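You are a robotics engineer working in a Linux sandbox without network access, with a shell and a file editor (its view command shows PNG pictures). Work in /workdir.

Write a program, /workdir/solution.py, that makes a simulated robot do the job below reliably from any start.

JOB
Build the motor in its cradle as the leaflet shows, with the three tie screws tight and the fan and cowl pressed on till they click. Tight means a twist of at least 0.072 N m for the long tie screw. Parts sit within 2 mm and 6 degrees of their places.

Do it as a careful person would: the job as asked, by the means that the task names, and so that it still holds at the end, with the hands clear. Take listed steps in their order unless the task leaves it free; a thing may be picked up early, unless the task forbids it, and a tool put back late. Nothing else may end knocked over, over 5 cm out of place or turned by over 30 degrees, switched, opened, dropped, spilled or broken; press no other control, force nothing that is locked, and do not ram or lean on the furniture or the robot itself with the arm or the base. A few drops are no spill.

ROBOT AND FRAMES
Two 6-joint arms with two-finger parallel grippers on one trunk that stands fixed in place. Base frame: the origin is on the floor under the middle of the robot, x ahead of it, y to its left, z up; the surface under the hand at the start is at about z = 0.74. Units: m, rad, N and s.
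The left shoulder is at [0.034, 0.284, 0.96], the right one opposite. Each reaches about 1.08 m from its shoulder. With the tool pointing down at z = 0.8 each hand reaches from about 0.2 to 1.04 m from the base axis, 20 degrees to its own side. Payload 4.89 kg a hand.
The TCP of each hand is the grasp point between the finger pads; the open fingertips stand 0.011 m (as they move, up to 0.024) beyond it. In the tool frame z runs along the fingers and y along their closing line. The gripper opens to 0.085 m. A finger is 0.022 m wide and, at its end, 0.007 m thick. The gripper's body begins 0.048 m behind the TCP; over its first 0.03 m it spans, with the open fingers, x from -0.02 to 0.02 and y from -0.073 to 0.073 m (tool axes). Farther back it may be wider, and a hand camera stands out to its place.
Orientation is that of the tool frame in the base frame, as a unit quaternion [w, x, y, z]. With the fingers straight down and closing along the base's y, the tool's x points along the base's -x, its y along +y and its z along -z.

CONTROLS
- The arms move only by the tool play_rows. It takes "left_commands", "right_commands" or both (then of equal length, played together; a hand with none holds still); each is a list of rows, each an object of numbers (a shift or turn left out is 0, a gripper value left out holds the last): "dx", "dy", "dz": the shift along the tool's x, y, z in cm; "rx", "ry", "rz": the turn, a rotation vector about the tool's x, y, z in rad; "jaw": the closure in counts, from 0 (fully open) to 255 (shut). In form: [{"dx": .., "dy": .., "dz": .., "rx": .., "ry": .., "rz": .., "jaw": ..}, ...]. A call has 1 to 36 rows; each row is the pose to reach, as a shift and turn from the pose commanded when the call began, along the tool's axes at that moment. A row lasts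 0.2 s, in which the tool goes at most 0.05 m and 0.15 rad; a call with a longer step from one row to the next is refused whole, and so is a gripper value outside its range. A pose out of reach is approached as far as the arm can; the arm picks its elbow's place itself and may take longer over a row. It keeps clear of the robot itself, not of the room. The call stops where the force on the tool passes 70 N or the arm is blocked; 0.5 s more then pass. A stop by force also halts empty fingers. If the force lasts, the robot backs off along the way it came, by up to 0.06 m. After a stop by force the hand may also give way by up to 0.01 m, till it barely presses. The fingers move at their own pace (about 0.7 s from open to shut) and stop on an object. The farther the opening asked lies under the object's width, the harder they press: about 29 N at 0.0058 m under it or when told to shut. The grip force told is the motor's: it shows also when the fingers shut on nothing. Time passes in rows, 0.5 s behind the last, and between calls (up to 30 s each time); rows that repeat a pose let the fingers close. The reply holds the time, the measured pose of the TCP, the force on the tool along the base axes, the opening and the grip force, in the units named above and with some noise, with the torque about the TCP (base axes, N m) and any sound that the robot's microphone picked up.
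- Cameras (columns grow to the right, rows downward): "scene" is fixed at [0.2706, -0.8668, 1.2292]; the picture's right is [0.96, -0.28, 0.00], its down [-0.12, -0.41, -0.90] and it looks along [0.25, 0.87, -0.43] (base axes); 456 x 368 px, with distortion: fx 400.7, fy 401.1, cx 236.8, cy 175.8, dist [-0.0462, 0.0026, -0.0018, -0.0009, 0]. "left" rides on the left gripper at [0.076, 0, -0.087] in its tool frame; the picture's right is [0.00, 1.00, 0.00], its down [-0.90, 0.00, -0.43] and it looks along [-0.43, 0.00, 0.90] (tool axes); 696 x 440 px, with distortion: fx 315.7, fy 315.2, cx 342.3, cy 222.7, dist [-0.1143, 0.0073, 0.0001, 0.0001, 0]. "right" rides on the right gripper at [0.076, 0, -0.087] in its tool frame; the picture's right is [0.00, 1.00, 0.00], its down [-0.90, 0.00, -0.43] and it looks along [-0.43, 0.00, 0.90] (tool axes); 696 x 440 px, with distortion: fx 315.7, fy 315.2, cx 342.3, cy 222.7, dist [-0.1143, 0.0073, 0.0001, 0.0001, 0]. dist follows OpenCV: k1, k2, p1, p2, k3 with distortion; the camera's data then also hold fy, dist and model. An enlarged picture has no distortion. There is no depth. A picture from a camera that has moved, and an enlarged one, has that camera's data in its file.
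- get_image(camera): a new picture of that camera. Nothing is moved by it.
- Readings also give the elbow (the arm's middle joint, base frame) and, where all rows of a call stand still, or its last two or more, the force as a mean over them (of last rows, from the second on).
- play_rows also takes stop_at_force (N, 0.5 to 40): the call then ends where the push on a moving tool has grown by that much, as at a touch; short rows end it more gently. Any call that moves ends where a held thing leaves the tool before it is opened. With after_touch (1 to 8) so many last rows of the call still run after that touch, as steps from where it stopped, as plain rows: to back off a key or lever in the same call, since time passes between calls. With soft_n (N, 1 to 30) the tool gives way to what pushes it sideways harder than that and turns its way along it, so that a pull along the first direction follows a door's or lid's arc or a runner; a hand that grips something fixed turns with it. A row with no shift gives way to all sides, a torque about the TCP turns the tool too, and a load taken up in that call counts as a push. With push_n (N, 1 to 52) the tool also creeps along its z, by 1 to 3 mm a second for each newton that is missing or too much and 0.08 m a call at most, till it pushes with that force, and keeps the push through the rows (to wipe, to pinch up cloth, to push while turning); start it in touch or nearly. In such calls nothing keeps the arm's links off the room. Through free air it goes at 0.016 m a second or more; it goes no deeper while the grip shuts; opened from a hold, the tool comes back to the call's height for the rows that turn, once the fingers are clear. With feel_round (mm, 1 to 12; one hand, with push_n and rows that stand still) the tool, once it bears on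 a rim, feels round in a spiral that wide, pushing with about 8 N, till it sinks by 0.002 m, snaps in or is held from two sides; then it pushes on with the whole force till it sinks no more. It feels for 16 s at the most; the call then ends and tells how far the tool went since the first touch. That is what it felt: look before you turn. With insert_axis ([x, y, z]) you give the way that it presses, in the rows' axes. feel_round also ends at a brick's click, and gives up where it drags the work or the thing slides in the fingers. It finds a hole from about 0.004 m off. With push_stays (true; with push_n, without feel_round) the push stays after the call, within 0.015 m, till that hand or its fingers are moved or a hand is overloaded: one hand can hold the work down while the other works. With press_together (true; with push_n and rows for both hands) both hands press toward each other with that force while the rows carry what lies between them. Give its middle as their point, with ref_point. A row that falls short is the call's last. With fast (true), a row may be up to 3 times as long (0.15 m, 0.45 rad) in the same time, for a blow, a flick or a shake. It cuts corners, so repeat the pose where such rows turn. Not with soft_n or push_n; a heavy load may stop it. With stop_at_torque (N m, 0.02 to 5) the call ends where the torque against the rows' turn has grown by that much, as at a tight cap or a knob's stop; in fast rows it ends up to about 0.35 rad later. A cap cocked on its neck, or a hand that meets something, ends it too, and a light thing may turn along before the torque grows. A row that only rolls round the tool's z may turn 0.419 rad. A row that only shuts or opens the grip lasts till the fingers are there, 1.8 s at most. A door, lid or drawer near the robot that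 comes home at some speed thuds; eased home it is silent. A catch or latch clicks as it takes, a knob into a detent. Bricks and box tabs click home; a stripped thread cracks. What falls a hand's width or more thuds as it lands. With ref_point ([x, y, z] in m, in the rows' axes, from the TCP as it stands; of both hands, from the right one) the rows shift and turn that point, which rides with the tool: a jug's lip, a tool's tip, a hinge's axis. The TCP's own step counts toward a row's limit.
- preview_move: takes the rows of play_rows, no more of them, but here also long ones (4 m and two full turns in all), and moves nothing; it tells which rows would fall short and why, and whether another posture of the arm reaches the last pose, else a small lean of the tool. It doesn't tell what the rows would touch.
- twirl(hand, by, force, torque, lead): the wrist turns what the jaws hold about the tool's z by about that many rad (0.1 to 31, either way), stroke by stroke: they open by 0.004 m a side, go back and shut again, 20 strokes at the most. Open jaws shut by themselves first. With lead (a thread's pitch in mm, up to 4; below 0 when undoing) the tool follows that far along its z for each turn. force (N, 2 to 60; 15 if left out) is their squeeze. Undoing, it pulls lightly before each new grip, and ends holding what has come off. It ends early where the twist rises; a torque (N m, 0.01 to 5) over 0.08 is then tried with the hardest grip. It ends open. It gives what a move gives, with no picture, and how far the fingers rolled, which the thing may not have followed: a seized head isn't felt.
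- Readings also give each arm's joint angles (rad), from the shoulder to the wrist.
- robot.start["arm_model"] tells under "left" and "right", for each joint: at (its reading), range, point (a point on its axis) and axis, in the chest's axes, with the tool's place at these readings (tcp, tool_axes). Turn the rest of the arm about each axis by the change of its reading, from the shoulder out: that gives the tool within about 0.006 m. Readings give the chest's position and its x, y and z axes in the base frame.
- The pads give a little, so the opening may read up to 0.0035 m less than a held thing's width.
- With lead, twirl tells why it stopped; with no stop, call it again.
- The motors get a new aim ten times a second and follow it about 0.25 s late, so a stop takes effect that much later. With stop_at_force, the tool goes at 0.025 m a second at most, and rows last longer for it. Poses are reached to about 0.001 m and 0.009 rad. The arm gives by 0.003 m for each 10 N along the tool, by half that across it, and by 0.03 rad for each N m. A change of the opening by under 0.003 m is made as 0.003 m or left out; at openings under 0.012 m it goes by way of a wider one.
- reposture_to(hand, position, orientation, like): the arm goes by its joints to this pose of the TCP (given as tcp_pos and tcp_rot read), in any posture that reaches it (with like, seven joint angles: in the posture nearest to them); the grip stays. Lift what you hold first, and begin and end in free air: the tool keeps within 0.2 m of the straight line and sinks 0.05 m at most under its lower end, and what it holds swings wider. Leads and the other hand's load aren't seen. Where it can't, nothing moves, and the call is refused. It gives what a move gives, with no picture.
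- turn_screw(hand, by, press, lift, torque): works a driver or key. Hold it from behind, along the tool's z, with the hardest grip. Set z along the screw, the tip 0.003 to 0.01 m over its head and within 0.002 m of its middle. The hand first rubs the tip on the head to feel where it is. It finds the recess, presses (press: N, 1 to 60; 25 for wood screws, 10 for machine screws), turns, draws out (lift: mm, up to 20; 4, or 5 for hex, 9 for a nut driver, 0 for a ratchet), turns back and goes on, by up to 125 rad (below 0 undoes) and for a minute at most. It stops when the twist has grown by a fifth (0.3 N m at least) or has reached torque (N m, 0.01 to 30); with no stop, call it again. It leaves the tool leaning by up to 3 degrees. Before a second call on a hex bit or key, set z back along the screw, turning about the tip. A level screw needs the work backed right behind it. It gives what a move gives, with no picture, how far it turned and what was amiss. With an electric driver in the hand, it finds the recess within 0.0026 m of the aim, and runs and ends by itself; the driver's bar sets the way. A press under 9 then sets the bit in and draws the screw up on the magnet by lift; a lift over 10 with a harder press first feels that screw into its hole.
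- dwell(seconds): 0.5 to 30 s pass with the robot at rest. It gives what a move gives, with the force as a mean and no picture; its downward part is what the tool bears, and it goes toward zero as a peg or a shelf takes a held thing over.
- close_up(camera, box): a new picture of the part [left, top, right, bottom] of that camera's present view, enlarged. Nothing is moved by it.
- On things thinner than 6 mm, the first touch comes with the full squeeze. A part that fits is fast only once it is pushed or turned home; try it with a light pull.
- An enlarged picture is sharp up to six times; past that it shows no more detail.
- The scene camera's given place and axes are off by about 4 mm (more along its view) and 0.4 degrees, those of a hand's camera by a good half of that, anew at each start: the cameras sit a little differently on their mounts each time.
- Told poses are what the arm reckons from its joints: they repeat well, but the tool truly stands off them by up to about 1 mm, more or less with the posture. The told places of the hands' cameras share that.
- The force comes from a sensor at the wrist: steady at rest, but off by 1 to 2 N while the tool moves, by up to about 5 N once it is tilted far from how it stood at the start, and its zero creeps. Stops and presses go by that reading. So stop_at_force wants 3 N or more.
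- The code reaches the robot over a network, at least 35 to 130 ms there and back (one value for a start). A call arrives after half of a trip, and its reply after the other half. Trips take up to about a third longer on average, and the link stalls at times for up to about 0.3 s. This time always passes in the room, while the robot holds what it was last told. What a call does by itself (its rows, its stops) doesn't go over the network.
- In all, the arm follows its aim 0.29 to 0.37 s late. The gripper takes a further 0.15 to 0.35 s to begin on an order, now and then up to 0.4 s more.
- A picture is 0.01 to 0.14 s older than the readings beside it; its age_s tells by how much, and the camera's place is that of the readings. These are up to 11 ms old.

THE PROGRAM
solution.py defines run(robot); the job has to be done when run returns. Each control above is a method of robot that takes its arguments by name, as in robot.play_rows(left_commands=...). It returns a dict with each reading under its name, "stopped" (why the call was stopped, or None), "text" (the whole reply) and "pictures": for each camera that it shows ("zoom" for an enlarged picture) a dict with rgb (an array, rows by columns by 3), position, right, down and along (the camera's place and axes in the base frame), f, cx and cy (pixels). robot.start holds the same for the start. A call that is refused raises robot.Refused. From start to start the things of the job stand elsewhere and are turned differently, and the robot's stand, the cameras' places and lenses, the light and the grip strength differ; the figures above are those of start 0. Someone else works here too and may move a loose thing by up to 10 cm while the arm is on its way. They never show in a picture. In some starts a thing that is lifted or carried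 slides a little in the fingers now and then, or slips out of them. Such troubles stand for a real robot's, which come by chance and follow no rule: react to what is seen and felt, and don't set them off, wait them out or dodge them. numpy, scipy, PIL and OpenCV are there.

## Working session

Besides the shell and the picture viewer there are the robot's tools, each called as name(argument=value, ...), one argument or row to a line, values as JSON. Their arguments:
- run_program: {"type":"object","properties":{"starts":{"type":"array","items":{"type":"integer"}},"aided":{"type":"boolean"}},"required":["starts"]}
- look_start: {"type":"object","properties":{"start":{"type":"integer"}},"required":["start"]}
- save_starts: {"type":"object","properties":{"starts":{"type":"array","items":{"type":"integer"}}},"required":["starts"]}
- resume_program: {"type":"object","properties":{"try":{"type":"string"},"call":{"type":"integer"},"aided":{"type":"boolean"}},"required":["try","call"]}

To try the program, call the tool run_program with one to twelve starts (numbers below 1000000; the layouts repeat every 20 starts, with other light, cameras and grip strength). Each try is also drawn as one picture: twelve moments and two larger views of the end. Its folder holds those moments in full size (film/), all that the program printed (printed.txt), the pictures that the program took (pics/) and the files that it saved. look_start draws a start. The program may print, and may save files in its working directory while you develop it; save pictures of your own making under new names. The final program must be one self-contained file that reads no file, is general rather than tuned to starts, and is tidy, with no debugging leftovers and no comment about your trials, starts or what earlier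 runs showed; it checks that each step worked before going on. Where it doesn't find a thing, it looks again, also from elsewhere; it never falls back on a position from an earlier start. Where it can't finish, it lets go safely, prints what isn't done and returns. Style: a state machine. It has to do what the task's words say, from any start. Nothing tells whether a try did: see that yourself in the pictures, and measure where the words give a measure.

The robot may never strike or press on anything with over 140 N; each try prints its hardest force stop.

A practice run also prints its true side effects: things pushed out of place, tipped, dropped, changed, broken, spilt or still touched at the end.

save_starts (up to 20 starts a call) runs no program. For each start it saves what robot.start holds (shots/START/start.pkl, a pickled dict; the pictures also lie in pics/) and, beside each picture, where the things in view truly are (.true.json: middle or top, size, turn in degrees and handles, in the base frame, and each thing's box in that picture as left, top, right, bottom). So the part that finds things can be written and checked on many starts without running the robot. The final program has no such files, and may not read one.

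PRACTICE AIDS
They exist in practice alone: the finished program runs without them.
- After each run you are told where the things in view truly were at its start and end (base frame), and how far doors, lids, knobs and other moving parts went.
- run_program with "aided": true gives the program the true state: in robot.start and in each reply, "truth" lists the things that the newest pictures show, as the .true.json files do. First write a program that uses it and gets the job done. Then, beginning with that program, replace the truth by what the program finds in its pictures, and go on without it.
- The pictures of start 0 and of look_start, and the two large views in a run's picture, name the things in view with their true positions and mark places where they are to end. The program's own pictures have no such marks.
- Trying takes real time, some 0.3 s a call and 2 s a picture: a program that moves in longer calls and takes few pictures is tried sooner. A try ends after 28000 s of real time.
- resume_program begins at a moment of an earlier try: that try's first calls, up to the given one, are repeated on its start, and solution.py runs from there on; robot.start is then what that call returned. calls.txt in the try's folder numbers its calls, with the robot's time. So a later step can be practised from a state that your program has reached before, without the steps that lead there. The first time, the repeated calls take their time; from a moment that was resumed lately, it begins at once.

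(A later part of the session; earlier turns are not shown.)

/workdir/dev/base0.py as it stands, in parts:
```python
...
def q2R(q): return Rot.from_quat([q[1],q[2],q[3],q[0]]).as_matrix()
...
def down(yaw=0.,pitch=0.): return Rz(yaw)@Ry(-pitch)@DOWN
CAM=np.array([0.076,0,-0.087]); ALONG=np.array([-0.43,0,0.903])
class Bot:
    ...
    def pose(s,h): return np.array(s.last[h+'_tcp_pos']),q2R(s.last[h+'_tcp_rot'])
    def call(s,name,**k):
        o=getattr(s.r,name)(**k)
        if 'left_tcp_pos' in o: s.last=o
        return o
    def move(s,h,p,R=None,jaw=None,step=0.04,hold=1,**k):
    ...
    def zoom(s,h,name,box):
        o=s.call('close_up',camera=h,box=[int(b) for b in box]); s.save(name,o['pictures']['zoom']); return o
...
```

View /workdir/v/a.png

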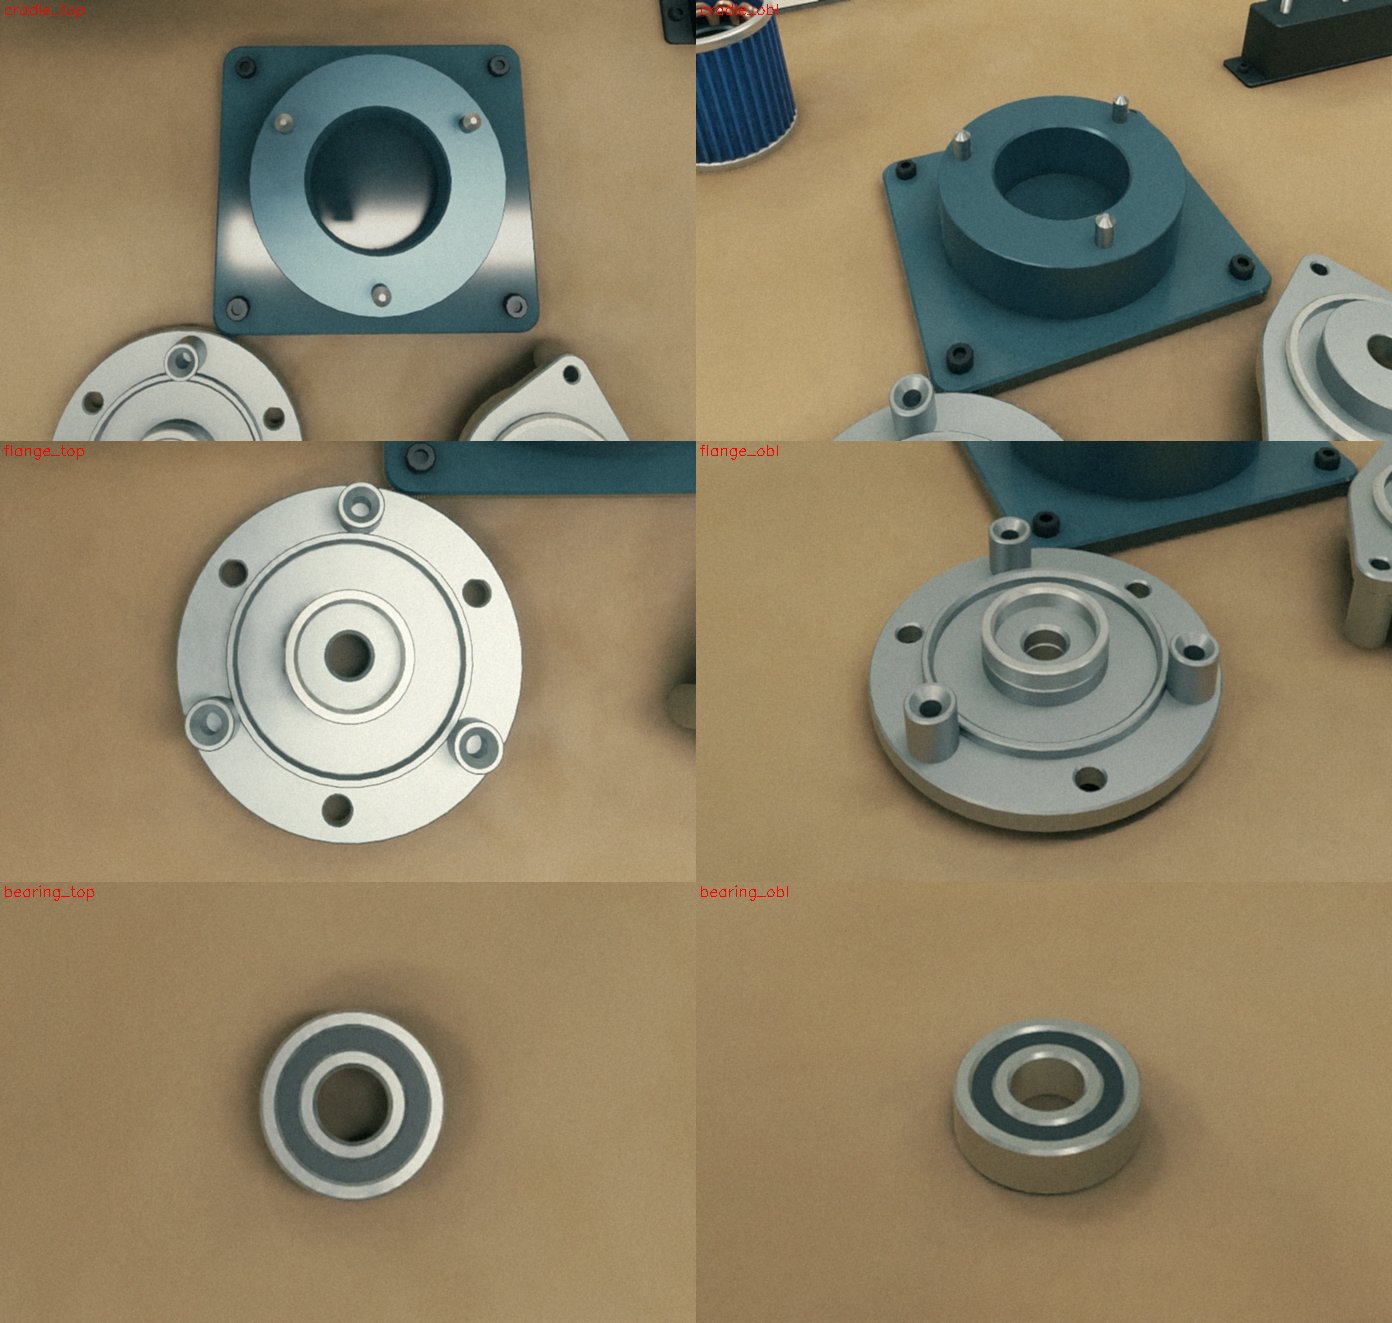

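View /workdir/v/b.png

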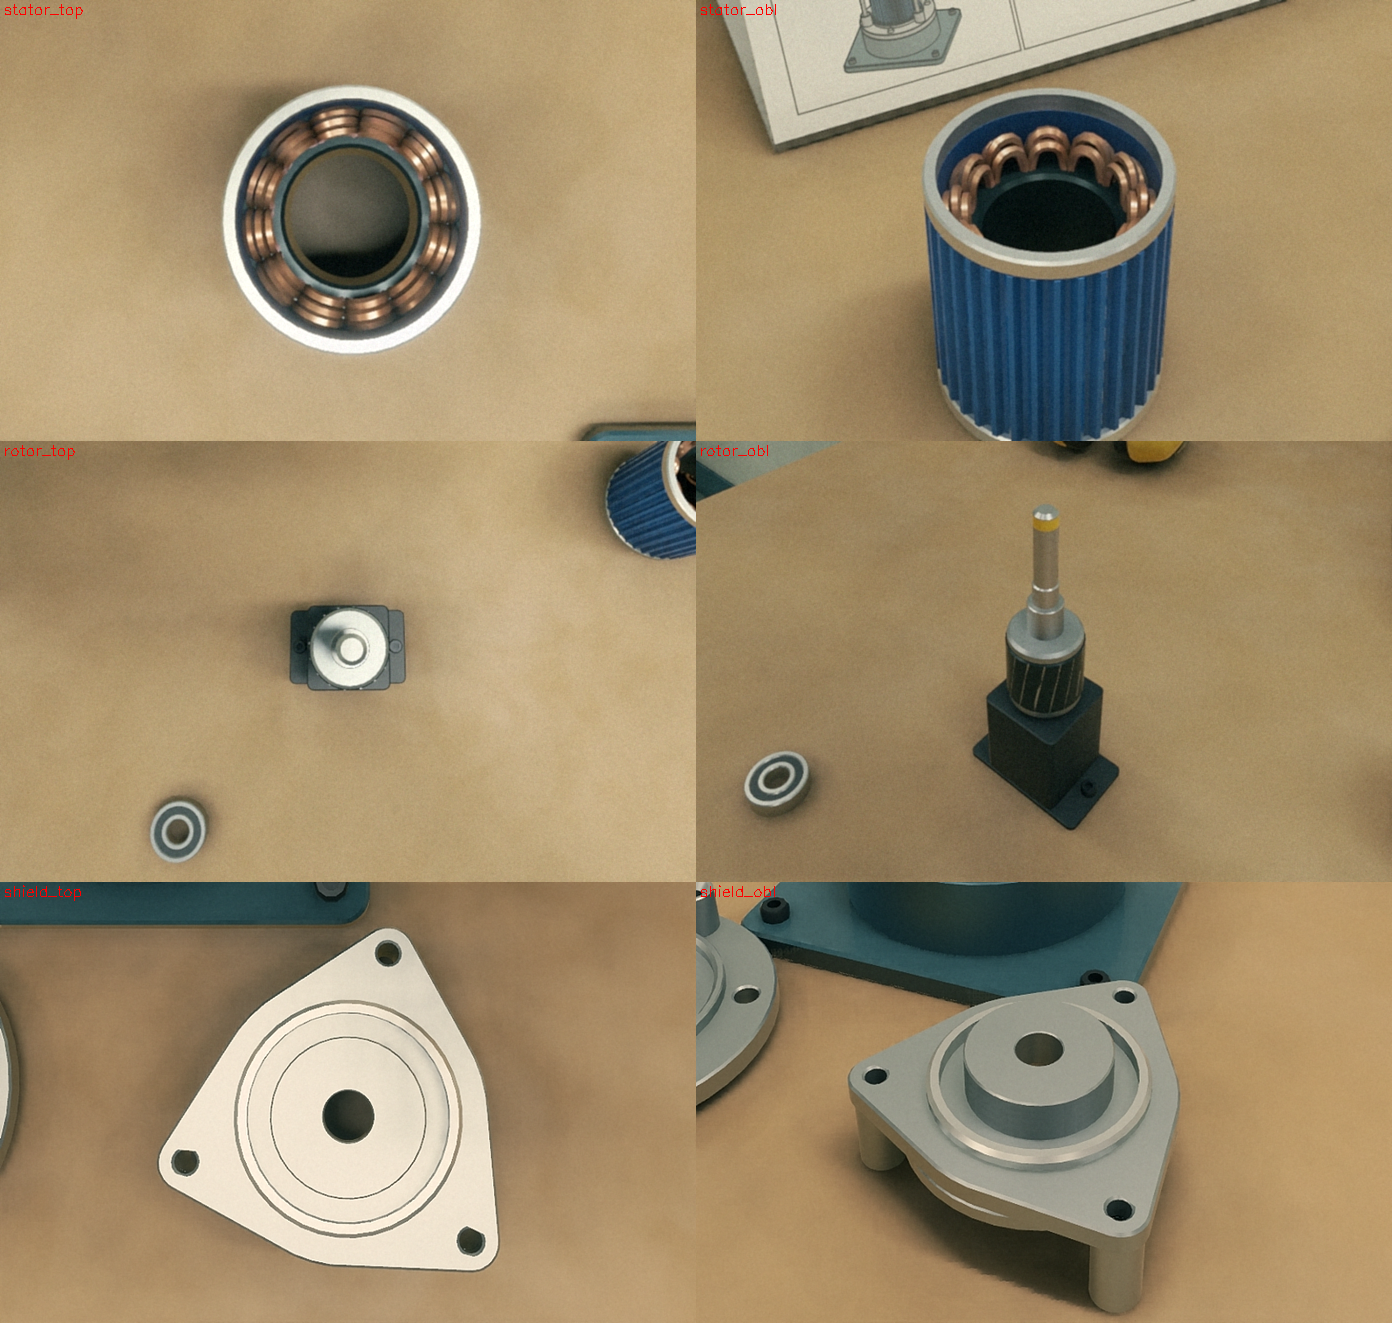

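View /workdir/v/c.png

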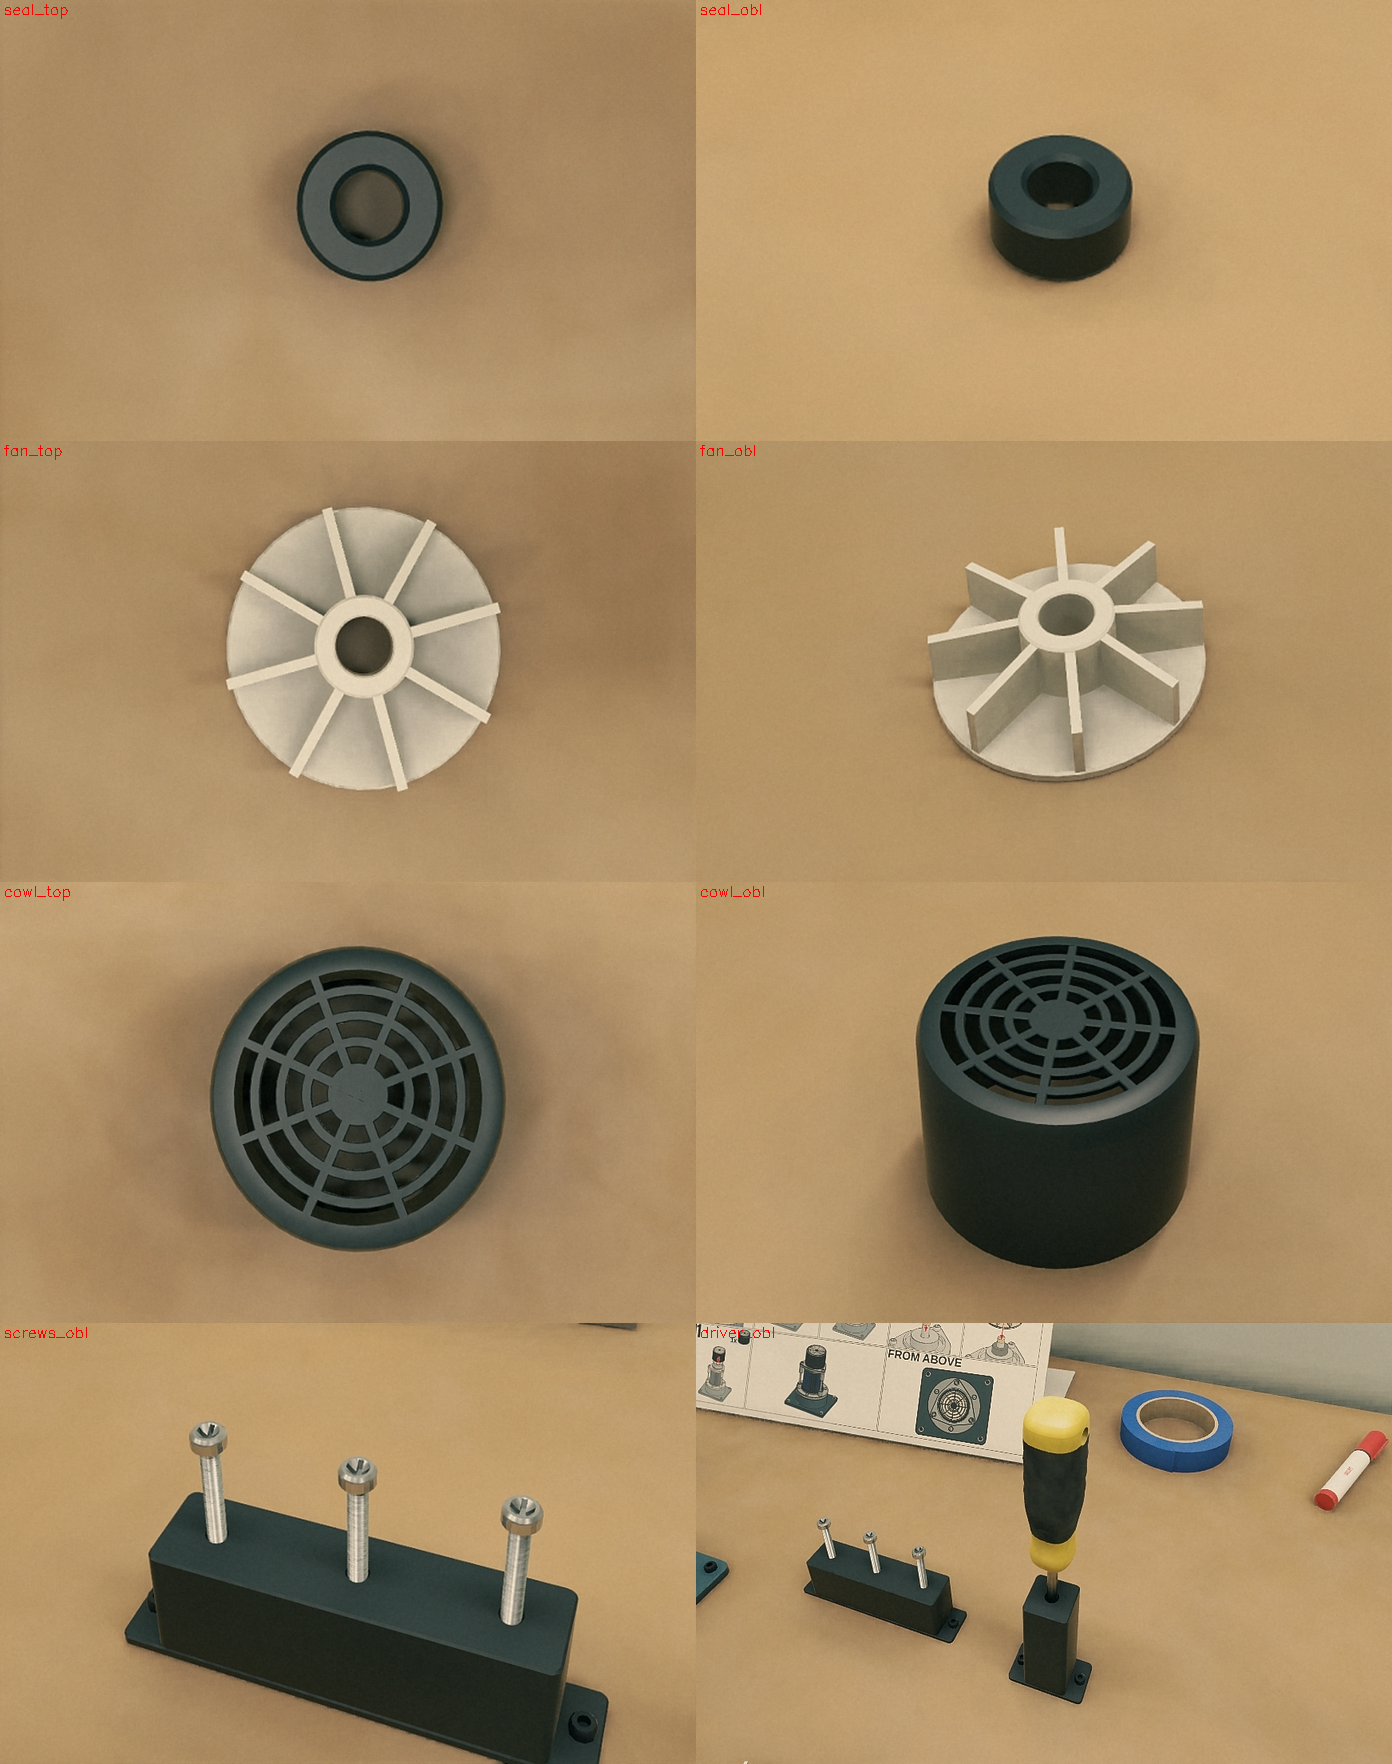

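```bash
cd /workdir; python3 -c "
import sys; sys.path.insert(0,'dev')
from base0 import *
np.set_printoptions(precision=4,suppress=True,linewidth=200)
for s in range(0,20,3):
    st=pickle.load(open(f'shots/{s}/start.pkl','rb'))
    for h in ['left','right']:
        p=st['pictures'][h]; R=q2R(st[h+'_tcp_rot']); t=np.array(st[h+'_tcp_pos'])
        print(s,h,R.T@(p['position']-t),R.T@p['along'],R.T@p['right'],p['f'],p['fy'],p['cx'],p['cy'],p['dist'][:2],p['rgb'].shape)
"
cat dev/base0.py > solution.py; cat >> solution.py <<'EOF'
np.set_printoptions(precision=4,suppress=True,linewidth=200)
def run(robot):
    b=Bot(robot)
    h='left'
    b.move('left',[0.5,0.3,1.06],down())
    b.move('left',[0.38,0.21,0.95],down())
    for T,yaw in (([0.38,0.22,0.85],0),([0.445,0.1,0.9],0.5),([0.38,0.22,0.85],0)):
        T=np.array(T);R=down(yaw)
        for k in range(5):
            b.move(h,T,R,hold=1)
            p,Rm=b.pose(h); print(k,(p-T)*1000,Rot.from_matrix(Rm@R.T).as_rotvec()*1000,b.last['time_s'])
        for k in range(2):
            b.call('dwell',seconds=0.5)
            p,Rm=b.pose(h); print('dw',(p-T)*1000,Rot.from_matrix(Rm@R.T).as_rotvec()*1000)
    p0=b.pose(h)[0]
    for k in range(10):
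        b.call('play_rows',left_commands=[dict(dx=0.02 if k<5 else -0.02)]*2); print('step',(b.pose(h)[0]-p0)*1000)
    for jaw in (0,60,100,140,170,200,225,255):
        b.move(h,[0.38,0.23,0.775],down(np.pi/2),hold=2)
        o=b.call('play_rows',left_commands=[dict(jaw=jaw)])
        f0=o['left_wrist_force']; w=o['left_gripper_width']
        o=b.move(h,[0.38,0.23,0.745],down(np.pi/2),stop_at_force=4,step=0.002,hold=0)
        o2=b.call('dwell',seconds=0.5)
        print(jaw,w,o['left_tcp_pos'],o['left_wrist_force'],o2['left_tcp_pos'],o2['left_wrist_force'],f0,o2['time_s'])
    print(o['text'][:300])
EOF
```

```text
0 left [ 0.075   0.0006 -0.0877] [-0.4296  0.0005  0.903 ] [-0.001   1.     -0.0011] 315.7 315.2 342.3 222.7 [-0.1143  0.0073] (440, 696, 3)
0 right [ 0.0754  0.0002 -0.0875] [-0.4305  0.0002  0.9025] [-0.0014  1.     -0.0009] 315.7 315.2 342.3 222.7 [-0.1143  0.0073] (440, 696, 3)
3 left [ 0.0765  0.0004 -0.0874] [-0.4309 -0.0006  0.9024] [-0.0005  1.      0.0004] 315.7 315.2 342.3 222.7 [-0.1143  0.0073] (440, 696, 3)
3 right [ 0.0761  0.0003 -0.0879] [-0.431  -0.0002  0.9024] [-0.0006  1.     -0.0001] 315.7 315.2 342.3 222.7 [-0.1143  0.0073] (440, 696, 3)
6 left [ 0.0757 -0.0009 -0.0876] [-0.4317 -0.0001  0.902 ] [-0.0005  1.      0.    ] 315.7 315.2 342.3 222.7 [-0.1143  0.0073] (440, 696, 3)
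6 right [ 0.076  -0.0004 -0.0879] [-0.4316 -0.0002  0.9021] [-0.001   1.     -0.0001] 315.7 315.2 342.3 222.7 [-0.1143  0.0073] (440, 696, 3)
9 left [ 0.0763 -0.0002 -0.0875] [-0.4312 -0.0016  0.9023] [-0.0006  1.      0.0015] 315.7 315.2 342.3 222.7 [-0.1143  0.0073] (440, 696, 3)
9 right [ 0.0765  0.0001 -0.0878] [-0.4307 -0.0011  0.9024] [-0.0001  1.      0.0011] 315.7 315.2 342.3 222.7 [-0.1143  0.0073] (440, 696, 3)
12 left [ 0.0753 -0.0007 -0.0874] [-0.4311 -0.0007  0.9023] [-0.0014  1.      0.0001] 315.7 315.2 342.3 222.7 [-0.1143  0.0073] (440, 696, 3)
12 right [ 0.0755 -0.0003 -0.0874] [-0.431   0.0003  0.9024] [-0.0009  1.     -0.0008] 315.7 315.2 342.3 222.7 [-0.1143  0.0073] (440, 696, 3)
15 left [ 0.0763 -0.0003 -0.0872] [-0.4295  0.      0.9031] [0.001  1.     0.0004] 315.7 315.2 342.3 222.7 [-0.1143  0.0073] (440, 696, 3)
15 right [ 0.0761  0.     -0.0877] [-0.4289  0.0003  0.9034] [0.0008 1.     0.    ] 315.7 315.2 342.3 222.7 [-0.1143  0.0073] (440, 696, 3)
18 left [ 0.0755 -0.0005 -0.0878] [-0.4306 -0.0008  0.9026] [-0.0026  1.     -0.0004] 315.7 315.2 342.3 222.7 [-0.1143  0.0073] (440, 696, 3)
18 right [ 0.0759 -0.0006 -0.088 ] [-0.4308  0.      0.9024] [-0.0018  1.     -0.001 ] 315.7 315.2 342.3 222.7 [-0.1143  0.0073] (440, 696, 3)
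```

run_program(
  starts=[0],
  aided=true,
)

```text
start 0: the program ran to its end; ended at 90 s after 65 calls; force stops 0; side effects: none; picture: runs/006_start0/film.png
truly, at the start (base frame, m): round motor flange middle [0.356, 0.097, 0.752], turned -95.0 degrees; small sealed bearing middle [0.336, 0.321, 0.744], turned -122.0 degrees; small sealed bearing middle [0.413, 0.394, 0.744], turned -104.0 degrees; finned motor stator middle [0.567, 0.148, 0.773], turned -80.0 degrees; motor rotor middle [0.495, 0.315, 0.81], turned -90.0 degrees; motor end shield middle [0.358, -0.033, 0.759], turned -105.0 degrees; rubber shaft seal middle [0.423, -0.266, 0.744], turned -88.0 degrees; long tie screw middle [0.525, -0.127, 0.776], turned -90.0 degrees; long tie screw middle [0.525, -0.165, 0.776], turned -90.0 degrees; long tie screw middle [0.525, -0.203, 0.776], turned -90.0 degrees; cooling fan middle [0.38, -0.164, 0.746], turned -120.0 degrees; fan cowl middle [0.363, -0.362, 0.76], turned -114.0 degrees; cross screwdriver middle [0.518, -0.295, 0.845], turned 102.0 degrees; masking tape middle [0.805, -0.335, 0.752], turned -84.0 degrees; marker pen middle [0.805, -0.505, 0.749], turned -25.0 degrees; leaflet middle [0.784, 0.003, 0.873], turned -85.0 degrees
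truly, at the end (base frame, m): round motor flange middle [0.356, 0.097, 0.752], turned -95.0 degrees; small sealed bearing middle [0.336, 0.321, 0.744], turned -122.0 degrees; small sealed bearing middle [0.413, 0.394, 0.744], turned -104.0 degrees; finned motor stator middle [0.567, 0.148, 0.773], turned -80.0 degrees; motor rotor middle [0.495, 0.315, 0.81], turned -90.0 degrees; motor end shield middle [0.358, -0.033, 0.759], turned -105.0 degrees; rubber shaft seal middle [0.423, -0.266, 0.744], turned -88.0 degrees; long tie screw middle [0.525, -0.127, 0.776], turned -90.0 degrees; long tie screw middle [0.525, -0.165, 0.776], turned -90.0 degrees; long tie screw middle [0.525, -0.203, 0.776], turned -90.0 degrees; cooling fan middle [0.38, -0.164, 0.746], turned -120.0 degrees; fan cowl middle [0.363, -0.362, 0.76], turned -114.0 degrees; cross screwdriver middle [0.518, -0.295, 0.845], turned 102.0 degrees; masking tape middle [0.805, -0.335, 0.752], turned -84.0 degrees; marker pen middle [0.805, -0.505, 0.749], turned -25.0 degrees; leaflet middle [0.784, 0.003, 0.873], turned -85.0 degrees
as much as was asked; the commanded pose now lies on the row's line, as far along as the tool got
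0 0.0852 [0.3802, 0.2294, 0.7504] [-0.6, -0.1, 1.4] [0.3803, 0.2295, 0.7505] [-0.5, 0.4, 1.0] [0.1, 0.2, 0.3] 48.3
STOP stopped in row 12 (left hand): the force on the tool changed by as much as was asked; the commanded pose now lies on the row's line, as far along as the tool got
60 0.0653 [0.3806, 0.2301, 0.7572] [-0.6, -0.5, 1.2] [0.3806, 0.2301, 0.7572] [-0.6, -0.2, 0.8] [-0.1, 0.0, 0.0] 54.9
STOP stopped in row 10 (left hand): the force on the tool changed by as much as was asked; the commanded pose now lies on the row's line, as far along as the tool got
100 0.0524 [0.3804, 0.2301, 0.7602] [-0.2, 0.1, 1.0] [0.3803, 0.2301, 0.7602] [-0.5, 0.2, 0.8] [-0.7, 0.2, -0.1] 61.1
STOP stopped in row 8 (left hand): the force on the tool changed by as much as was asked; the commanded pose now lies on the row's line, as far along as the tool got
140 0.0384 [0.3803, 0.2299, 0.7625] [-0.3, 0.0, 0.6] [0.3804, 0.2299, 0.7625] [-0.5, 0.0, 0.3] [-0.2, -0.3, -0.1] 67.1
STOP stopped in row 8 (left hand): the force on the tool changed by as much as was asked; the commanded pose now lies on the row's line, as far along as the tool got
170 0.0284 [0.3803, 0.2298, 0.7636] [-0.2, -0.6, 0.7] [0.3803, 0.2298, 0.7636] [-0.1, -0.7, 0.6] [0.1, -0.5, -0.5] 72.8
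STOP stopped in row 7 (left hand): the force on the tool changed by as much as was asked; the commanded pose now lies on the row's line, as far along as the tool got
200 0.0184 [0.3793, 0.2298, 0.7641] [0.2, -0.2, 0.7] [0.3793, 0.2298, 0.7641] [-0.1, -0.1, 0.4] [0.0, 0.2, 0.2] 78.6
STOP stopped in row 8 (left hand): the force on the tool changed by as much as was asked; the commanded pose now lies on the row's line, as far along as the tool got
225 0.0104 [0.3802, 0.2305, 0.7639] [-0.3, 0.0, 0.5] [0.3801, 0.2305, 0.764] [-0.2, 0.0, 0.2] [-0.6, -0.2, -0.3] 84.4
STOP stopped in row 8 (left hand): the force on the tool changed by as much as was asked; the commanded pose now lies on the row's line, as far along as the tool got
255 0.0 [0.3802, 0.23, 0.7638] [-0.2, -0.7, -0.1] [0.3803, 0.23, 0.764] [0.0, -0.7, 0.1] [0.0, -0.3, -0.1] 90.2
time_s: 89.1
left_tcp_pos: [0.3802, 0.23, 0.7638]
left_tcp_rot: [-0.002, -0.705, 0.71, 0.002]
left_wrist_force: [-0.2, -0.7, -0.1]
left_moment: [0.13, -0.03, 0.01]
left_gripper_width: 0.0
left_finger_force: 20.7
left_joint angles: [0.168, 0.253, 0.0, 2.517, 2.763, 1.571, 1.731]
left_elbow: [0.1641,
```

```bash
cd /workdir; head -33 runs/006_start0/printed.txt | cut -c1-150
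```

```text
0 [-0.3  0.   0.1] [ 2.      4.     -7.9999] 5.2
1 [ 0.6 -0.3  0.2] [2. 4. 2.] 6.3
2 [-0.6 -0.1 -0.1] [-2. -6.  2.] 7.4
3 [1.  0.2 0. ] [-2. -6.  2.] 8.5
4 [-0.7 -0.2  0.1] [2. 4. 2.] 9.6
dw [-0.7 -0.2  0.1] [0. 4. 2.]
dw [-0.7 -0.2  0.1] [0. 4. 2.]
0 [-0.1  0.1 -0.6] [ 0.9478  4.3684 -5.1942] 13.5
1 [-0.2 -0.1 -0.5] [-0.9478 -4.3684  3.048 ] 14.6
2 [ 0.  -0.3  0.4] [-0.9891  3.8738  3.048 ] 15.7
3 [-0.2 -0.3  0.2] [-0.948  -4.3695 -7.1329] 16.8
4 [ 0.   0.8 -0.4] [-0.9891  3.8738  3.048 ] 17.9
dw [ 0.   0.8 -0.5] [-0.9891  3.8738  3.048 ]
dw [ 0.   0.8 -0.5] [-0.9891  3.8738  3.048 ]
0 [ 0.4 -0.4  0.5] [ 0. -4.  2.] 21.8
1 [0.4 0.7 0.6] [ 4.  6. -6.] 22.9
2 [-0.6 -0.4 -0.6] [ 2. -2.  2.] 24.0
3 [-0.1  0.7  0.5] [ 0. -4.  2.] 25.1
4 [ 0.8 -0.8 -0.4] [ 2. -2.  2.] 26.1
dw [ 0.7 -0.8 -0.4] [ 2. -2.  2.]
dw [ 0.8 -0.8 -0.4] [ 2. -2.  2.]
step [0. 0. 0.]
step [-1.3  0.4 -0.1]
step [-1.3  0.4 -0.1]
step [-1.3  0.4 -0.1]
step [-1.3  0.4 -0.1]
step [-1.3  0.4 -0.1]
step [-1.3  0.4 -0.1]
step [-1.3  0.4 -0.1]
step [-1.3  0.4 -0.1]
step [-0.2  0.   0.1]
STOP stopped in row 15 (left hand): the force on the tool changed by as much as was asked; the commanded pose now lies on the row's line, as far along
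0 0.0852 [0.3802, 0.2294, 0.7504] [-0.6, -0.1, 1.4] [0.3803, 0.2295, 0.7505] [-0.5, 0.4, 1.0] [0.1, 0.2, 0.3] 48.3
```

```bash
cd /workdir; cat dev/base0.py > solution.py; cat >> solution.py <<'EOF'
np.set_printoptions(precision=1,suppress=True,linewidth=200)
def run(robot):
    b=Bot(robot)
    h='left'
    b.move('left',[0.5,0.3,1.06],down())
    b.move('left',[0.445,0.035,0.9],down(),hold=3)
    p0,R0=b.pose(h)
    def rep(tag):
        p,R=b.pose(h); print(tag,(R0.T@(p-p0))*1000,Rot.from_matrix(R0.T@R).as_rotvec()*1000,b.last['left_joint angles'])
    for ax,st,n in (('dx',0.02,12),('dy',0.02,12),('dz',0.02,12),('ry',0.002,10),('rz',0.002,10)):
        c=0
        for sg in (1,-1):
            for k in range(n):
                b.call('play_rows',left_commands=[{ax:st*sg}]*2); c+=st*sg; rep('%s %.1f'%(ax,c*(10 if ax[0]=='d' else 1000)))
    for k in range(12):
        d=np.random.randn(3)*1.0; r=np.random.randn(3)*0.03
        b.call('play_rows',left_commands=[dict(dx=d[0],dy=d[1],dz=d[2],rx=r[0],ry=r[1],rz=r[2]),{},{}] if k<6 else [dict(dz=-1),dict(dz=-0.5),{},{}]); rep('ret')
EOF
```

```text
(no output)
```

run_program(
  starts=[0],
  aided=true,
)

```text
start 0: the program ran to its end; ended at 144 s after 126 calls; force stops 0; side effects: none; picture: runs/007_start0/film.png
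truly, at the start (base frame, m): round motor flange middle [0.356, 0.097, 0.752], turned -95.0 degrees; small sealed bearing middle [0.336, 0.321, 0.744], turned -122.0 degrees; small sealed bearing middle [0.413, 0.394, 0.744], turned -104.0 degrees; finned motor stator middle [0.567, 0.148, 0.773], turned -80.0 degrees; motor rotor middle [0.495, 0.315, 0.81], turned -90.0 degrees; motor end shield middle [0.358, -0.033, 0.759], turned -105.0 degrees; rubber shaft seal middle [0.423, -0.266, 0.744], turned -88.0 degrees; long tie screw middle [0.525, -0.127, 0.776], turned -90.0 degrees; long tie screw middle [0.525, -0.165, 0.776], turned -90.0 degrees; long tie screw middle [0.525, -0.203, 0.776], turned -90.0 degrees; cooling fan middle [0.38, -0.164, 0.746], turned -120.0 degrees; fan cowl middle [0.363, -0.362, 0.76], turned -114.0 degrees; cross screwdriver middle [0.518, -0.295, 0.845], turned 102.0 degrees; masking tape middle [0.805, -0.335, 0.752], turned -84.0 degrees; marker pen middle [0.805, -0.505, 0.749], turned -25.0 degrees; leaflet middle [0.784, 0.003, 0.873], turned -85.0 degrees
truly, at the end (base frame, m): round motor flange middle [0.356, 0.097, 0.752], turned -95.0 degrees; small sealed bearing middle [0.336, 0.321, 0.744], turned -122.0 degrees; small sealed bearing middle [0.413, 0.394, 0.744], turned -104.0 degrees; finned motor stator middle [0.567, 0.148, 0.773], turned -80.0 degrees; motor rotor middle [0.495, 0.315, 0.81], turned -90.0 degrees; motor end shield middle [0.358, -0.033, 0.759], turned -105.0 degrees; rubber shaft seal middle [0.423, -0.266, 0.744], turned -88.0 degrees; long tie screw middle [0.525, -0.127, 0.776], turned -90.0 degrees; long tie screw middle [0.525, -0.165, 0.776], turned -90.0 degrees; long tie screw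 middle [0.525, -0.203, 0.776], turned -90.0 degrees; cooling fan middle [0.38, -0.164, 0.746], turned -120.0 degrees; fan cowl middle [0.363, -0.362, 0.76], turned -114.0 degrees; cross screwdriver middle [0.518, -0.295, 0.845], turned 102.0 degrees; masking tape middle [0.805, -0.335, 0.752], turned -84.0 degrees; marker pen middle [0.805, -0.505, 0.749], turned -25.0 degrees; leaflet middle [0.784, 0.003, 0.873], turned -85.0 degrees
 [0.538, 0.257, 0.0, 1.937, 2.194, 1.571, 0.529]
rz 8.0 [ 0.1 -0.2  0. ] [ 0.  0. 10.] [0.538, 0.257, 0.0, 1.937, 2.194, 1.571, 0.529]
rz 10.0 [ 0.  -0.2  0. ] [ 0.  0. 10.] [0.538, 0.257, 0.0, 1.937, 2.194, 1.571, 0.529]
rz 12.0 [ 0.1 -0.2  0.1] [ 0.  0. 18.] [0.538, 0.257, 0.0, 1.937, 2.194, 1.571, 0.52]
rz 14.0 [ 0.1 -0.2  0.1] [ 0.  0. 18.] [0.538, 0.257, 0.0, 1.937, 2.194, 1.571, 0.52]
rz 16.0 [ 0.1 -0.2  0.1] [ 0.  0. 18.] [0.538, 0.257, 0.0, 1.937, 2.194, 1.571, 0.52]
rz 18.0 [ 0.1 -0.2  0. ] [ 0.  0. 18.] [0.538, 0.257, 0.0, 1.937, 2.194, 1.571, 0.52]
rz 20.0 [ 0.1 -0.2  0.1] [ 0.  0. 26.] [0.538, 0.257, 0.0, 1.937, 2.194, 1.571, 0.511]
rz 18.0 [ 0.1 -0.2  0.1] [ 0.  0. 26.] [0.538, 0.257, 0.0, 1.937, 2.194, 1.571, 0.511]
rz 16.0 [ 0.1 -0.2  0.1] [ 0.  0. 18.] [0.538, 0.257, 0.0, 1.937, 2.194, 1.571, 0.52]
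rz 14.0 [ 0.1 -0.2  0.1] [ 0.  0. 18.] [0.538, 0.257, 0.0, 1.937, 2.194, 1.571, 0.52]
rz 12.0 [ 0.1 -0.2  0.1] [ 0.  0. 18.] [0.538, 0.257, 0.0, 1.937, 2.194, 1.571, 0.52]
rz 10.0 [ 0.1 -0.2  0.1] [ 0.  0. 18.] [0.538, 0.257, 0.0, 1.937, 2.194, 1.571, 0.52]
rz 8.0 [ 0.1 -0.2  0.1] [ 0.  0. 10.] [0.538, 0.257, 0.0, 1.937, 2.194, 1.571, 0.529]
rz 6.0 [ 0.1 -0.2  0.1] [ 0.  0. 10.] [0.538, 0.257, 0.0, 1.937, 2.194, 1.571, 0.529]
rz 4.0 [ 0.1 -0.3  0.1] [ 0.  0. 10.] [0.538, 0.257, 0.0, 1.937, 2.194, 1.571, 0.529]
rz 2.0 [ 0.1 -0.2  0.1] [ 0.  0. 10.] [0.538, 0.257, 0.0, 1.937, 2.194, 1.571, 0.529]
rz 0.0 [ 0.1 -0.2  0.1] [ 0.  0. 10.] [0.538, 0.257, 0.0, 1.937, 2.194, 1.571, 0.529]
ret [ 0.  -0.3 -0.2] [-2.  2. 10.] [0.538, 0.258, 0.0, 1.936, 2.19, 1.571, 0.531]
ret [ 0.  -0.1  0.1] [2. 2. 6.] [0.536, 0.257, 0.0, 1.937, 2.194, 1.569, 0.532]
ret [-0.5 -0.4 -0.2] [0. 0. 6.] [0.536, 0.258, 0.0, 1.936, 2.194, 1.571, 0.534]
ret [-0.1 -0.1 -0.1] [2. 0. 4.] [0.536, 0.257, 0.0, 1.937, 2.196, 1.571, 0.534]
ret [ 0.4 -0.6 -0.5] [ 0. -2.  6.] [0.538, 0.257, 0.0, 1.937, 2.194, 1.571, 0.534]
ret [ 0.2 -0.4 -0.4] [-2. -2. 10.] [0.539, 0.257, 0.0, 1.937, 2.196, 1.574, 0.532]
ret [ 0.2 -0.5 -0.2] [-2. -2. 10.] [0.539, 0.257, 0.0, 1.937, 2.196, 1.574, 0.532]
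ret [ 0.  -0.6 -0.4] [-2. -2. 10.] [0.539, 0.257, 0.0, 1.937, 2.194, 1.574, 0.532]
ret [-0.2 -0.8  0. ] [-2. -2. 10.] [0.539, 0.258, 0.0, 1.937, 2.196, 1.574, 0.532]
ret [-0.4 -0.9 -0.1] [-2. -2. 10.] [0.539, 0.258, 0.0, 1.936, 2.196, 1.574, 0.532]
ret [-0.4 -0.9  0. ] [-2. -2. 10.] [0.539, 0.258, 0.0, 1.936, 2.196, 1.574, 0.532]
ret [-0.5 -0.8 -0.1] [-2. -2. 10.] [0.539, 0.258, 0.0, 1.936, 2.196, 1.574, 0.532]
```

```bash
cd /workdir; cat runs/007_start0/printed.txt | awk '{k=$0; sub(/^[^[]*/,"",k); split(k,a,"]"); if (a[1] a[2]!=last) print $0; last=a[1] a[2]}' | sed 's/  */ /g'
```

```text
dx 0.2 [-0.1 -0. -0.1] [0. 0. 0.] [0.536, 0.257, 0.0, 1.937, 2.194, 1.571, 0.538]
dx 1.0 [ 1.2 -0.8 0. ] [0. 0. 0.] [0.539, 0.257, 0.0, 1.939, 2.196, 1.571, 0.541]
dx 2.2 [ 2.1 -0.4 -0.1] [0. 0. 0.] [0.539, 0.255, 0.0, 1.941, 2.196, 1.571, 0.541]
dx 1.8 [ 1.4 -0.8 0.2] [0. 0. 0.] [0.539, 0.257, 0.0, 1.939, 2.196, 1.571, 0.541]
dx 1.6 [ 1.4 -0.8 0.1] [0. 0. 0.] [0.539, 0.257, 0.0, 1.939, 2.196, 1.571, 0.541]
dx 0.6 [ 0.2 -0.9 0.1] [0. 0. 0.] [0.538, 0.258, 0.0, 1.937, 2.194, 1.571, 0.539]
dx 0.4 [ 0.2 -0.9 0. ] [0. 0. 0.] [0.538, 0.258, 0.0, 1.937, 2.194, 1.571, 0.539]
dx 0.2 [0. 0. 0.1] [0. 0. 0.] [0.536, 0.257, 0.0, 1.937, 2.196, 1.571, 0.538]
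dx -0.0 [0. 0. 0.2] [0. 0. 0.] [0.536, 0.257, 0.0, 1.937, 2.196, 1.571, 0.538]
dy 0.8 [0. 0. 0.1] [0. 0. 0.] [0.536, 0.257, 0.0, 1.937, 2.194, 1.571, 0.538]
dy 1.0 [-0.3 1.1 0. ] [0. 0. 0.] [0.534, 0.257, 0.0, 1.939, 2.196, 1.571, 0.536]
dy 1.2 [-0.2 1. 0. ] [0. 0. 0.] [0.534, 0.257, 0.0, 1.939, 2.196, 1.571, 0.536]
dy 2.0 [-0.4 1.9 0. ] [0. 0. 0.] [0.532, 0.255, 0.0, 1.941, 2.196, 1.571, 0.534]
dy 2.2 [-0.4 1.8 0. ] [0. 0. 0.] [0.532, 0.255, 0.0, 1.941, 2.196, 1.571, 0.534]
dy 1.6 [-0.2 0.8 0.3] [0. 0. 0.] [0.534, 0.257, 0.0, 1.939, 2.196, 1.571, 0.536]
dy 0.6 [ 0. -0.2 0. ] [0. 0. 0.] [0.538, 0.257, 0.0, 1.937, 2.196, 1.571, 0.538]
dy 0.4 [ 0. -0.1 0. ] [0. 0. 0.] [0.536, 0.257, 0.0, 1.937, 2.196, 1.571, 0.538]
dz 1.0 [0.2 0. 1.2] [0. 0. 0.] [0.536, 0.258, 0.0, 1.939, 2.197, 1.571, 0.538]
dz 2.0 [-0.8 -0.5 1.8] [0. 0. 0.] [0.536, 0.262, 0.0, 1.937, 2.199, 1.571, 0.538]
dz 2.2 [-0.7 -0.5 1.8] [0. 0. 0.] [0.536, 0.262, 0.0, 1.937, 2.199, 1.571, 0.538]
dz 1.6 [-0.6 -0.4 1.1] [0. 0. 0.] [0.536, 0.26, 0.0, 1.937, 2.197, 1.571, 0.538]
dz 0.6 [-0.6 -0.2 0.1] [0. 0. 0.] [0.536, 0.258, 0.0, 1.936, 2.194, 1.571, 0.538]
ry 6.0 [ 0. -0.2 0.1] [-4. 8. -0.] [0.536, 0.26, 0.0, 1.93, 2.182, 1.569, 0.538]
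ry 8.0 [-0.1 -0.2 0.1] [-4. 8. -0.] [0.536, 0.26, 0.0, 1.93, 2.182, 1.569, 0.538]
ry 14.0 [-0.2 -0. 0.1] [ 4. 20. 0.] [0.531, 0.262, 0.0, 1.927, 2.173, 1.559, 0.532]
ry 16.0 [-0.2 -0.2 0.1] [ 4. 20. 0.] [0.531, 0.262, 0.0, 1.927, 2.173, 1.559, 0.532]
ry 10.0 [ 0. -0.3 0.1] [-2. 8. -0.] [0.536, 0.26, 0.0, 1.93, 2.182, 1.569, 0.538]
ry 8.0 [-0.1 -0.2 0.1] [-4. 8. -0.] [0.536, 0.26, 0.0, 1.93, 2.182, 1.569, 0.538]
ry 6.0 [ 0. -0.2 0.1] [-4. 8. -0.] [0.536, 0.26, 0.0, 1.93, 2.182, 1.569, 0.538]
ry 4.0 [-0.1 -0.2 0. ] [-4. 8. -0.] [0.536, 0.26, 0.0, 1.93, 2.182, 1.569, 0.538]
ry 0.0 [ 0.1 -0.2 0.1] [0. 0. 0.] [0.538, 0.257, 0.0, 1.937, 2.194, 1.571, 0.538]
rz 2.0 [ 0.1 -0.2 0. ] [ 0. 0. 10.] [0.538, 0.257, 0.0, 1.937, 2.194, 1.571, 0.529]
rz 10.0 [ 0. -0.2 0. ] [ 0. 0. 10.] [0.538, 0.257, 0.0, 1.937, 2.194, 1.571, 0.529]
rz 12.0 [ 0.1 -0.2 0.1] [ 0. 0. 18.] [0.538, 0.257, 0.0, 1.937, 2.194, 1.571, 0.52]
rz 18.0 [ 0.1 -0.2 0. ] [ 0. 0. 18.] [0.538, 0.257, 0.0, 1.937, 2.194, 1.571, 0.52]
rz 20.0 [ 0.1 -0.2 0.1] [ 0. 0. 26.] [0.538, 0.257, 0.0, 1.937, 2.194, 1.571, 0.511]
rz 16.0 [ 0.1 -0.2 0.1] [ 0. 0. 18.] [0.538, 0.257, 0.0, 1.937, 2.194, 1.571, 0.52]
rz 8.0 [ 0.1 -0.2 0.1] [ 0. 0. 10.] [0.538, 0.257, 0.0, 1.937, 2.194, 1.571, 0.529]
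rz 4.0 [ 0.1 -0.3 0.1] [ 0. 0. 10.] [0.538, 0.257, 0.0, 1.937, 2.194, 1.571, 0.529]
rz 2.0 [ 0.1 -0.2 0.1] [ 0. 0. 10.] [0.538, 0.257, 0.0, 1.937, 2.194, 1.571, 0.529]
ret [ 0. -0.3 -0.2] [-2. 2. 10.] [0.538, 0.258, 0.0, 1.936, 2.19, 1.571, 0.531]
ret [ 0. -0.1 0.1] [2. 2. 6.] [0.536, 0.257, 0.0, 1.937, 2.194, 1.569, 0.532]
ret [-0.5 -0.4 -0.2] [0. 0. 6.] [0.536, 0.258, 0.0, 1.936, 2.194, 1.571, 0.534]
ret [-0.1 -0.1 -0.1] [2. 0. 4.] [0.536, 0.257, 0.0, 1.937, 2.196, 1.571, 0.534]
ret [ 0.4 -0.6 -0.5] [ 0. -2. 6.] [0.538, 0.257, 0.0, 1.937, 2.194, 1.571, 0.534]
ret [ 0.2 -0.4 -0.4] [-2. -2. 10.] [0.539, 0.257, 0.0, 1.937, 2.196, 1.574, 0.532]
ret [ 0.2 -0.5 -0.2] [-2. -2. 10.] [0.539, 0.257, 0.0, 1.937, 2.196, 1.574, 0.532]
ret [ 0. -0.6 -0.4] [-2. -2. 10.] [0.539, 0.257, 0.0, 1.937, 2.194, 1.574, 0.532]
ret [-0.2 -0.8 0. ] [-2. -2. 10.] [0.539, 0.258, 0.0, 1.937, 2.196, 1.574, 0.532]
ret [-0.4 -0.9 -0.1] [-2. -2. 10.] [0.539, 0.258, 0.0, 1.936, 2.196, 1.574, 0.532]
ret [-0.4 -0.9 0. ] [-2. -2. 10.] [0.539, 0.258, 0.0, 1.936, 2.196, 1.574, 0.532]
ret [-0.5 -0.8 -0.1] [-2. -2. 10.] [0.539, 0.258, 0.0, 1.936, 2.196, 1.574, 0.532]
```

```bash
cd /workdir; cat dev/base0.py > solution.py; cat >> solution.py <<'EOF'
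def look(b,h,name,target,dist,elev,yaw,half,up=0.25,safe=1.0):
    pitch=(np.pi/2-np.radians(elev))-(0.4444-up)
    R=down(np.radians(yaw),pitch)
    d=np.array([-np.sin(0.4444-up),0,np.cos(0.4444-up)])
    p=np.array(target)-R@(d*dist)-R@CAM
    p0,_=b.pose(h)
    z=max(safe,p[2],p0[2])
    b.move(h,[p0[0],p0[1],z],hold=0)
    b.move(h,[p[0],p[1],z],R,hold=0)
    b.move(h,p,R,hold=3)
    pos,Rm=b.pose(h)
    if np.linalg.norm(pos-p)>0.005: print(name,p.round(3),(pos-p).round(3))
    c=Rm.T@(np.array(target)-pos)-CAM
    x=c[1]; y=c@[-0.903,0,-0.43]; z=c@ALONG
    u=342+315.7*x/z; v=222+315*y/z; w=max(37,half/z*315)
    u=np.clip(u,w*1.58+1,695-w*1.58); v=np.clip(v,w+1,439-w)
    b.zoom(h,name,[u-w*1.58,v-w,u+w*1.58,v+w])
def run(robot):
    b=Bot(robot)
    b.move('left',[0.5,0.2,1.06],down())
    b.move('right',[0.5,-0.45,1.08],down())
    for k,(e,y,d,up) in enumerate([(90,0,.2,.44),(70,0,.2,.1),(90,90,.2,.44),(70,-90,.24,.1),(90,-150,.22,.3),(45,-60,.24,.25),(25,-80,.28,.3),(65,130,.22,.1)]):
        look(b,'left','cradle_%d'%k,[0.445,0.035,0.765],d,e,y,0.062,up,safe=0.95)
    L=[('flange',[0.356,0.097,0.752],0.05),('bearing',[0.413,0.394,0.744],0.02),('stator',[0.567,0.148,0.775],0.05),('rotor',[0.495,0.315,0.825],0.06)]
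    for n,t,half in L:
        for k,(e,y,d) in enumerate([(90,-80,.22),(55,-80,.22),(25,-80 if n!='bearing' else -60,.26)]):
            look(b,'left',n+'_%d'%k,t,d,e,y if n!='stator' else y+40,half,safe=0.97)
    b.move('left',[0.45,0.4,1.06],down())
    L=[('shield',[0.358,-0.033,0.759],0.05),('seal',[0.423,-0.266,0.744],0.02),('fan',[0.38,-0.164,0.746],0.03),('cowl',[0.363,-0.362,0.76],0.04)]
    for n,t,half in L:
        for k,(e,y,d) in enumerate([(90,80,.22),(55,80,.22),(25,80,.26)]):
            look(b,'right',n+'_%d'%k,t,d,e,y if n!='seal' else 65,half,safe=1.02)
    for k,(e,y,d) in enumerate([(90,0,.26),(60,0,.22),(20,15,.28)]):
        look(b,'right','screws_%d'%k,[0.525,-0.165,0.785],d,e,y,0.04,safe=1.02)
    for k,(e,y,d) in enumerate([(90,0,.36),(20,-10,.3),(20,80,.3)]):
        look(b,'right','driver_%d'%k,[0.518,-0.295,0.865],d,e,y,0.09,safe=1.05)
EOF
```

```text
(no output)
```

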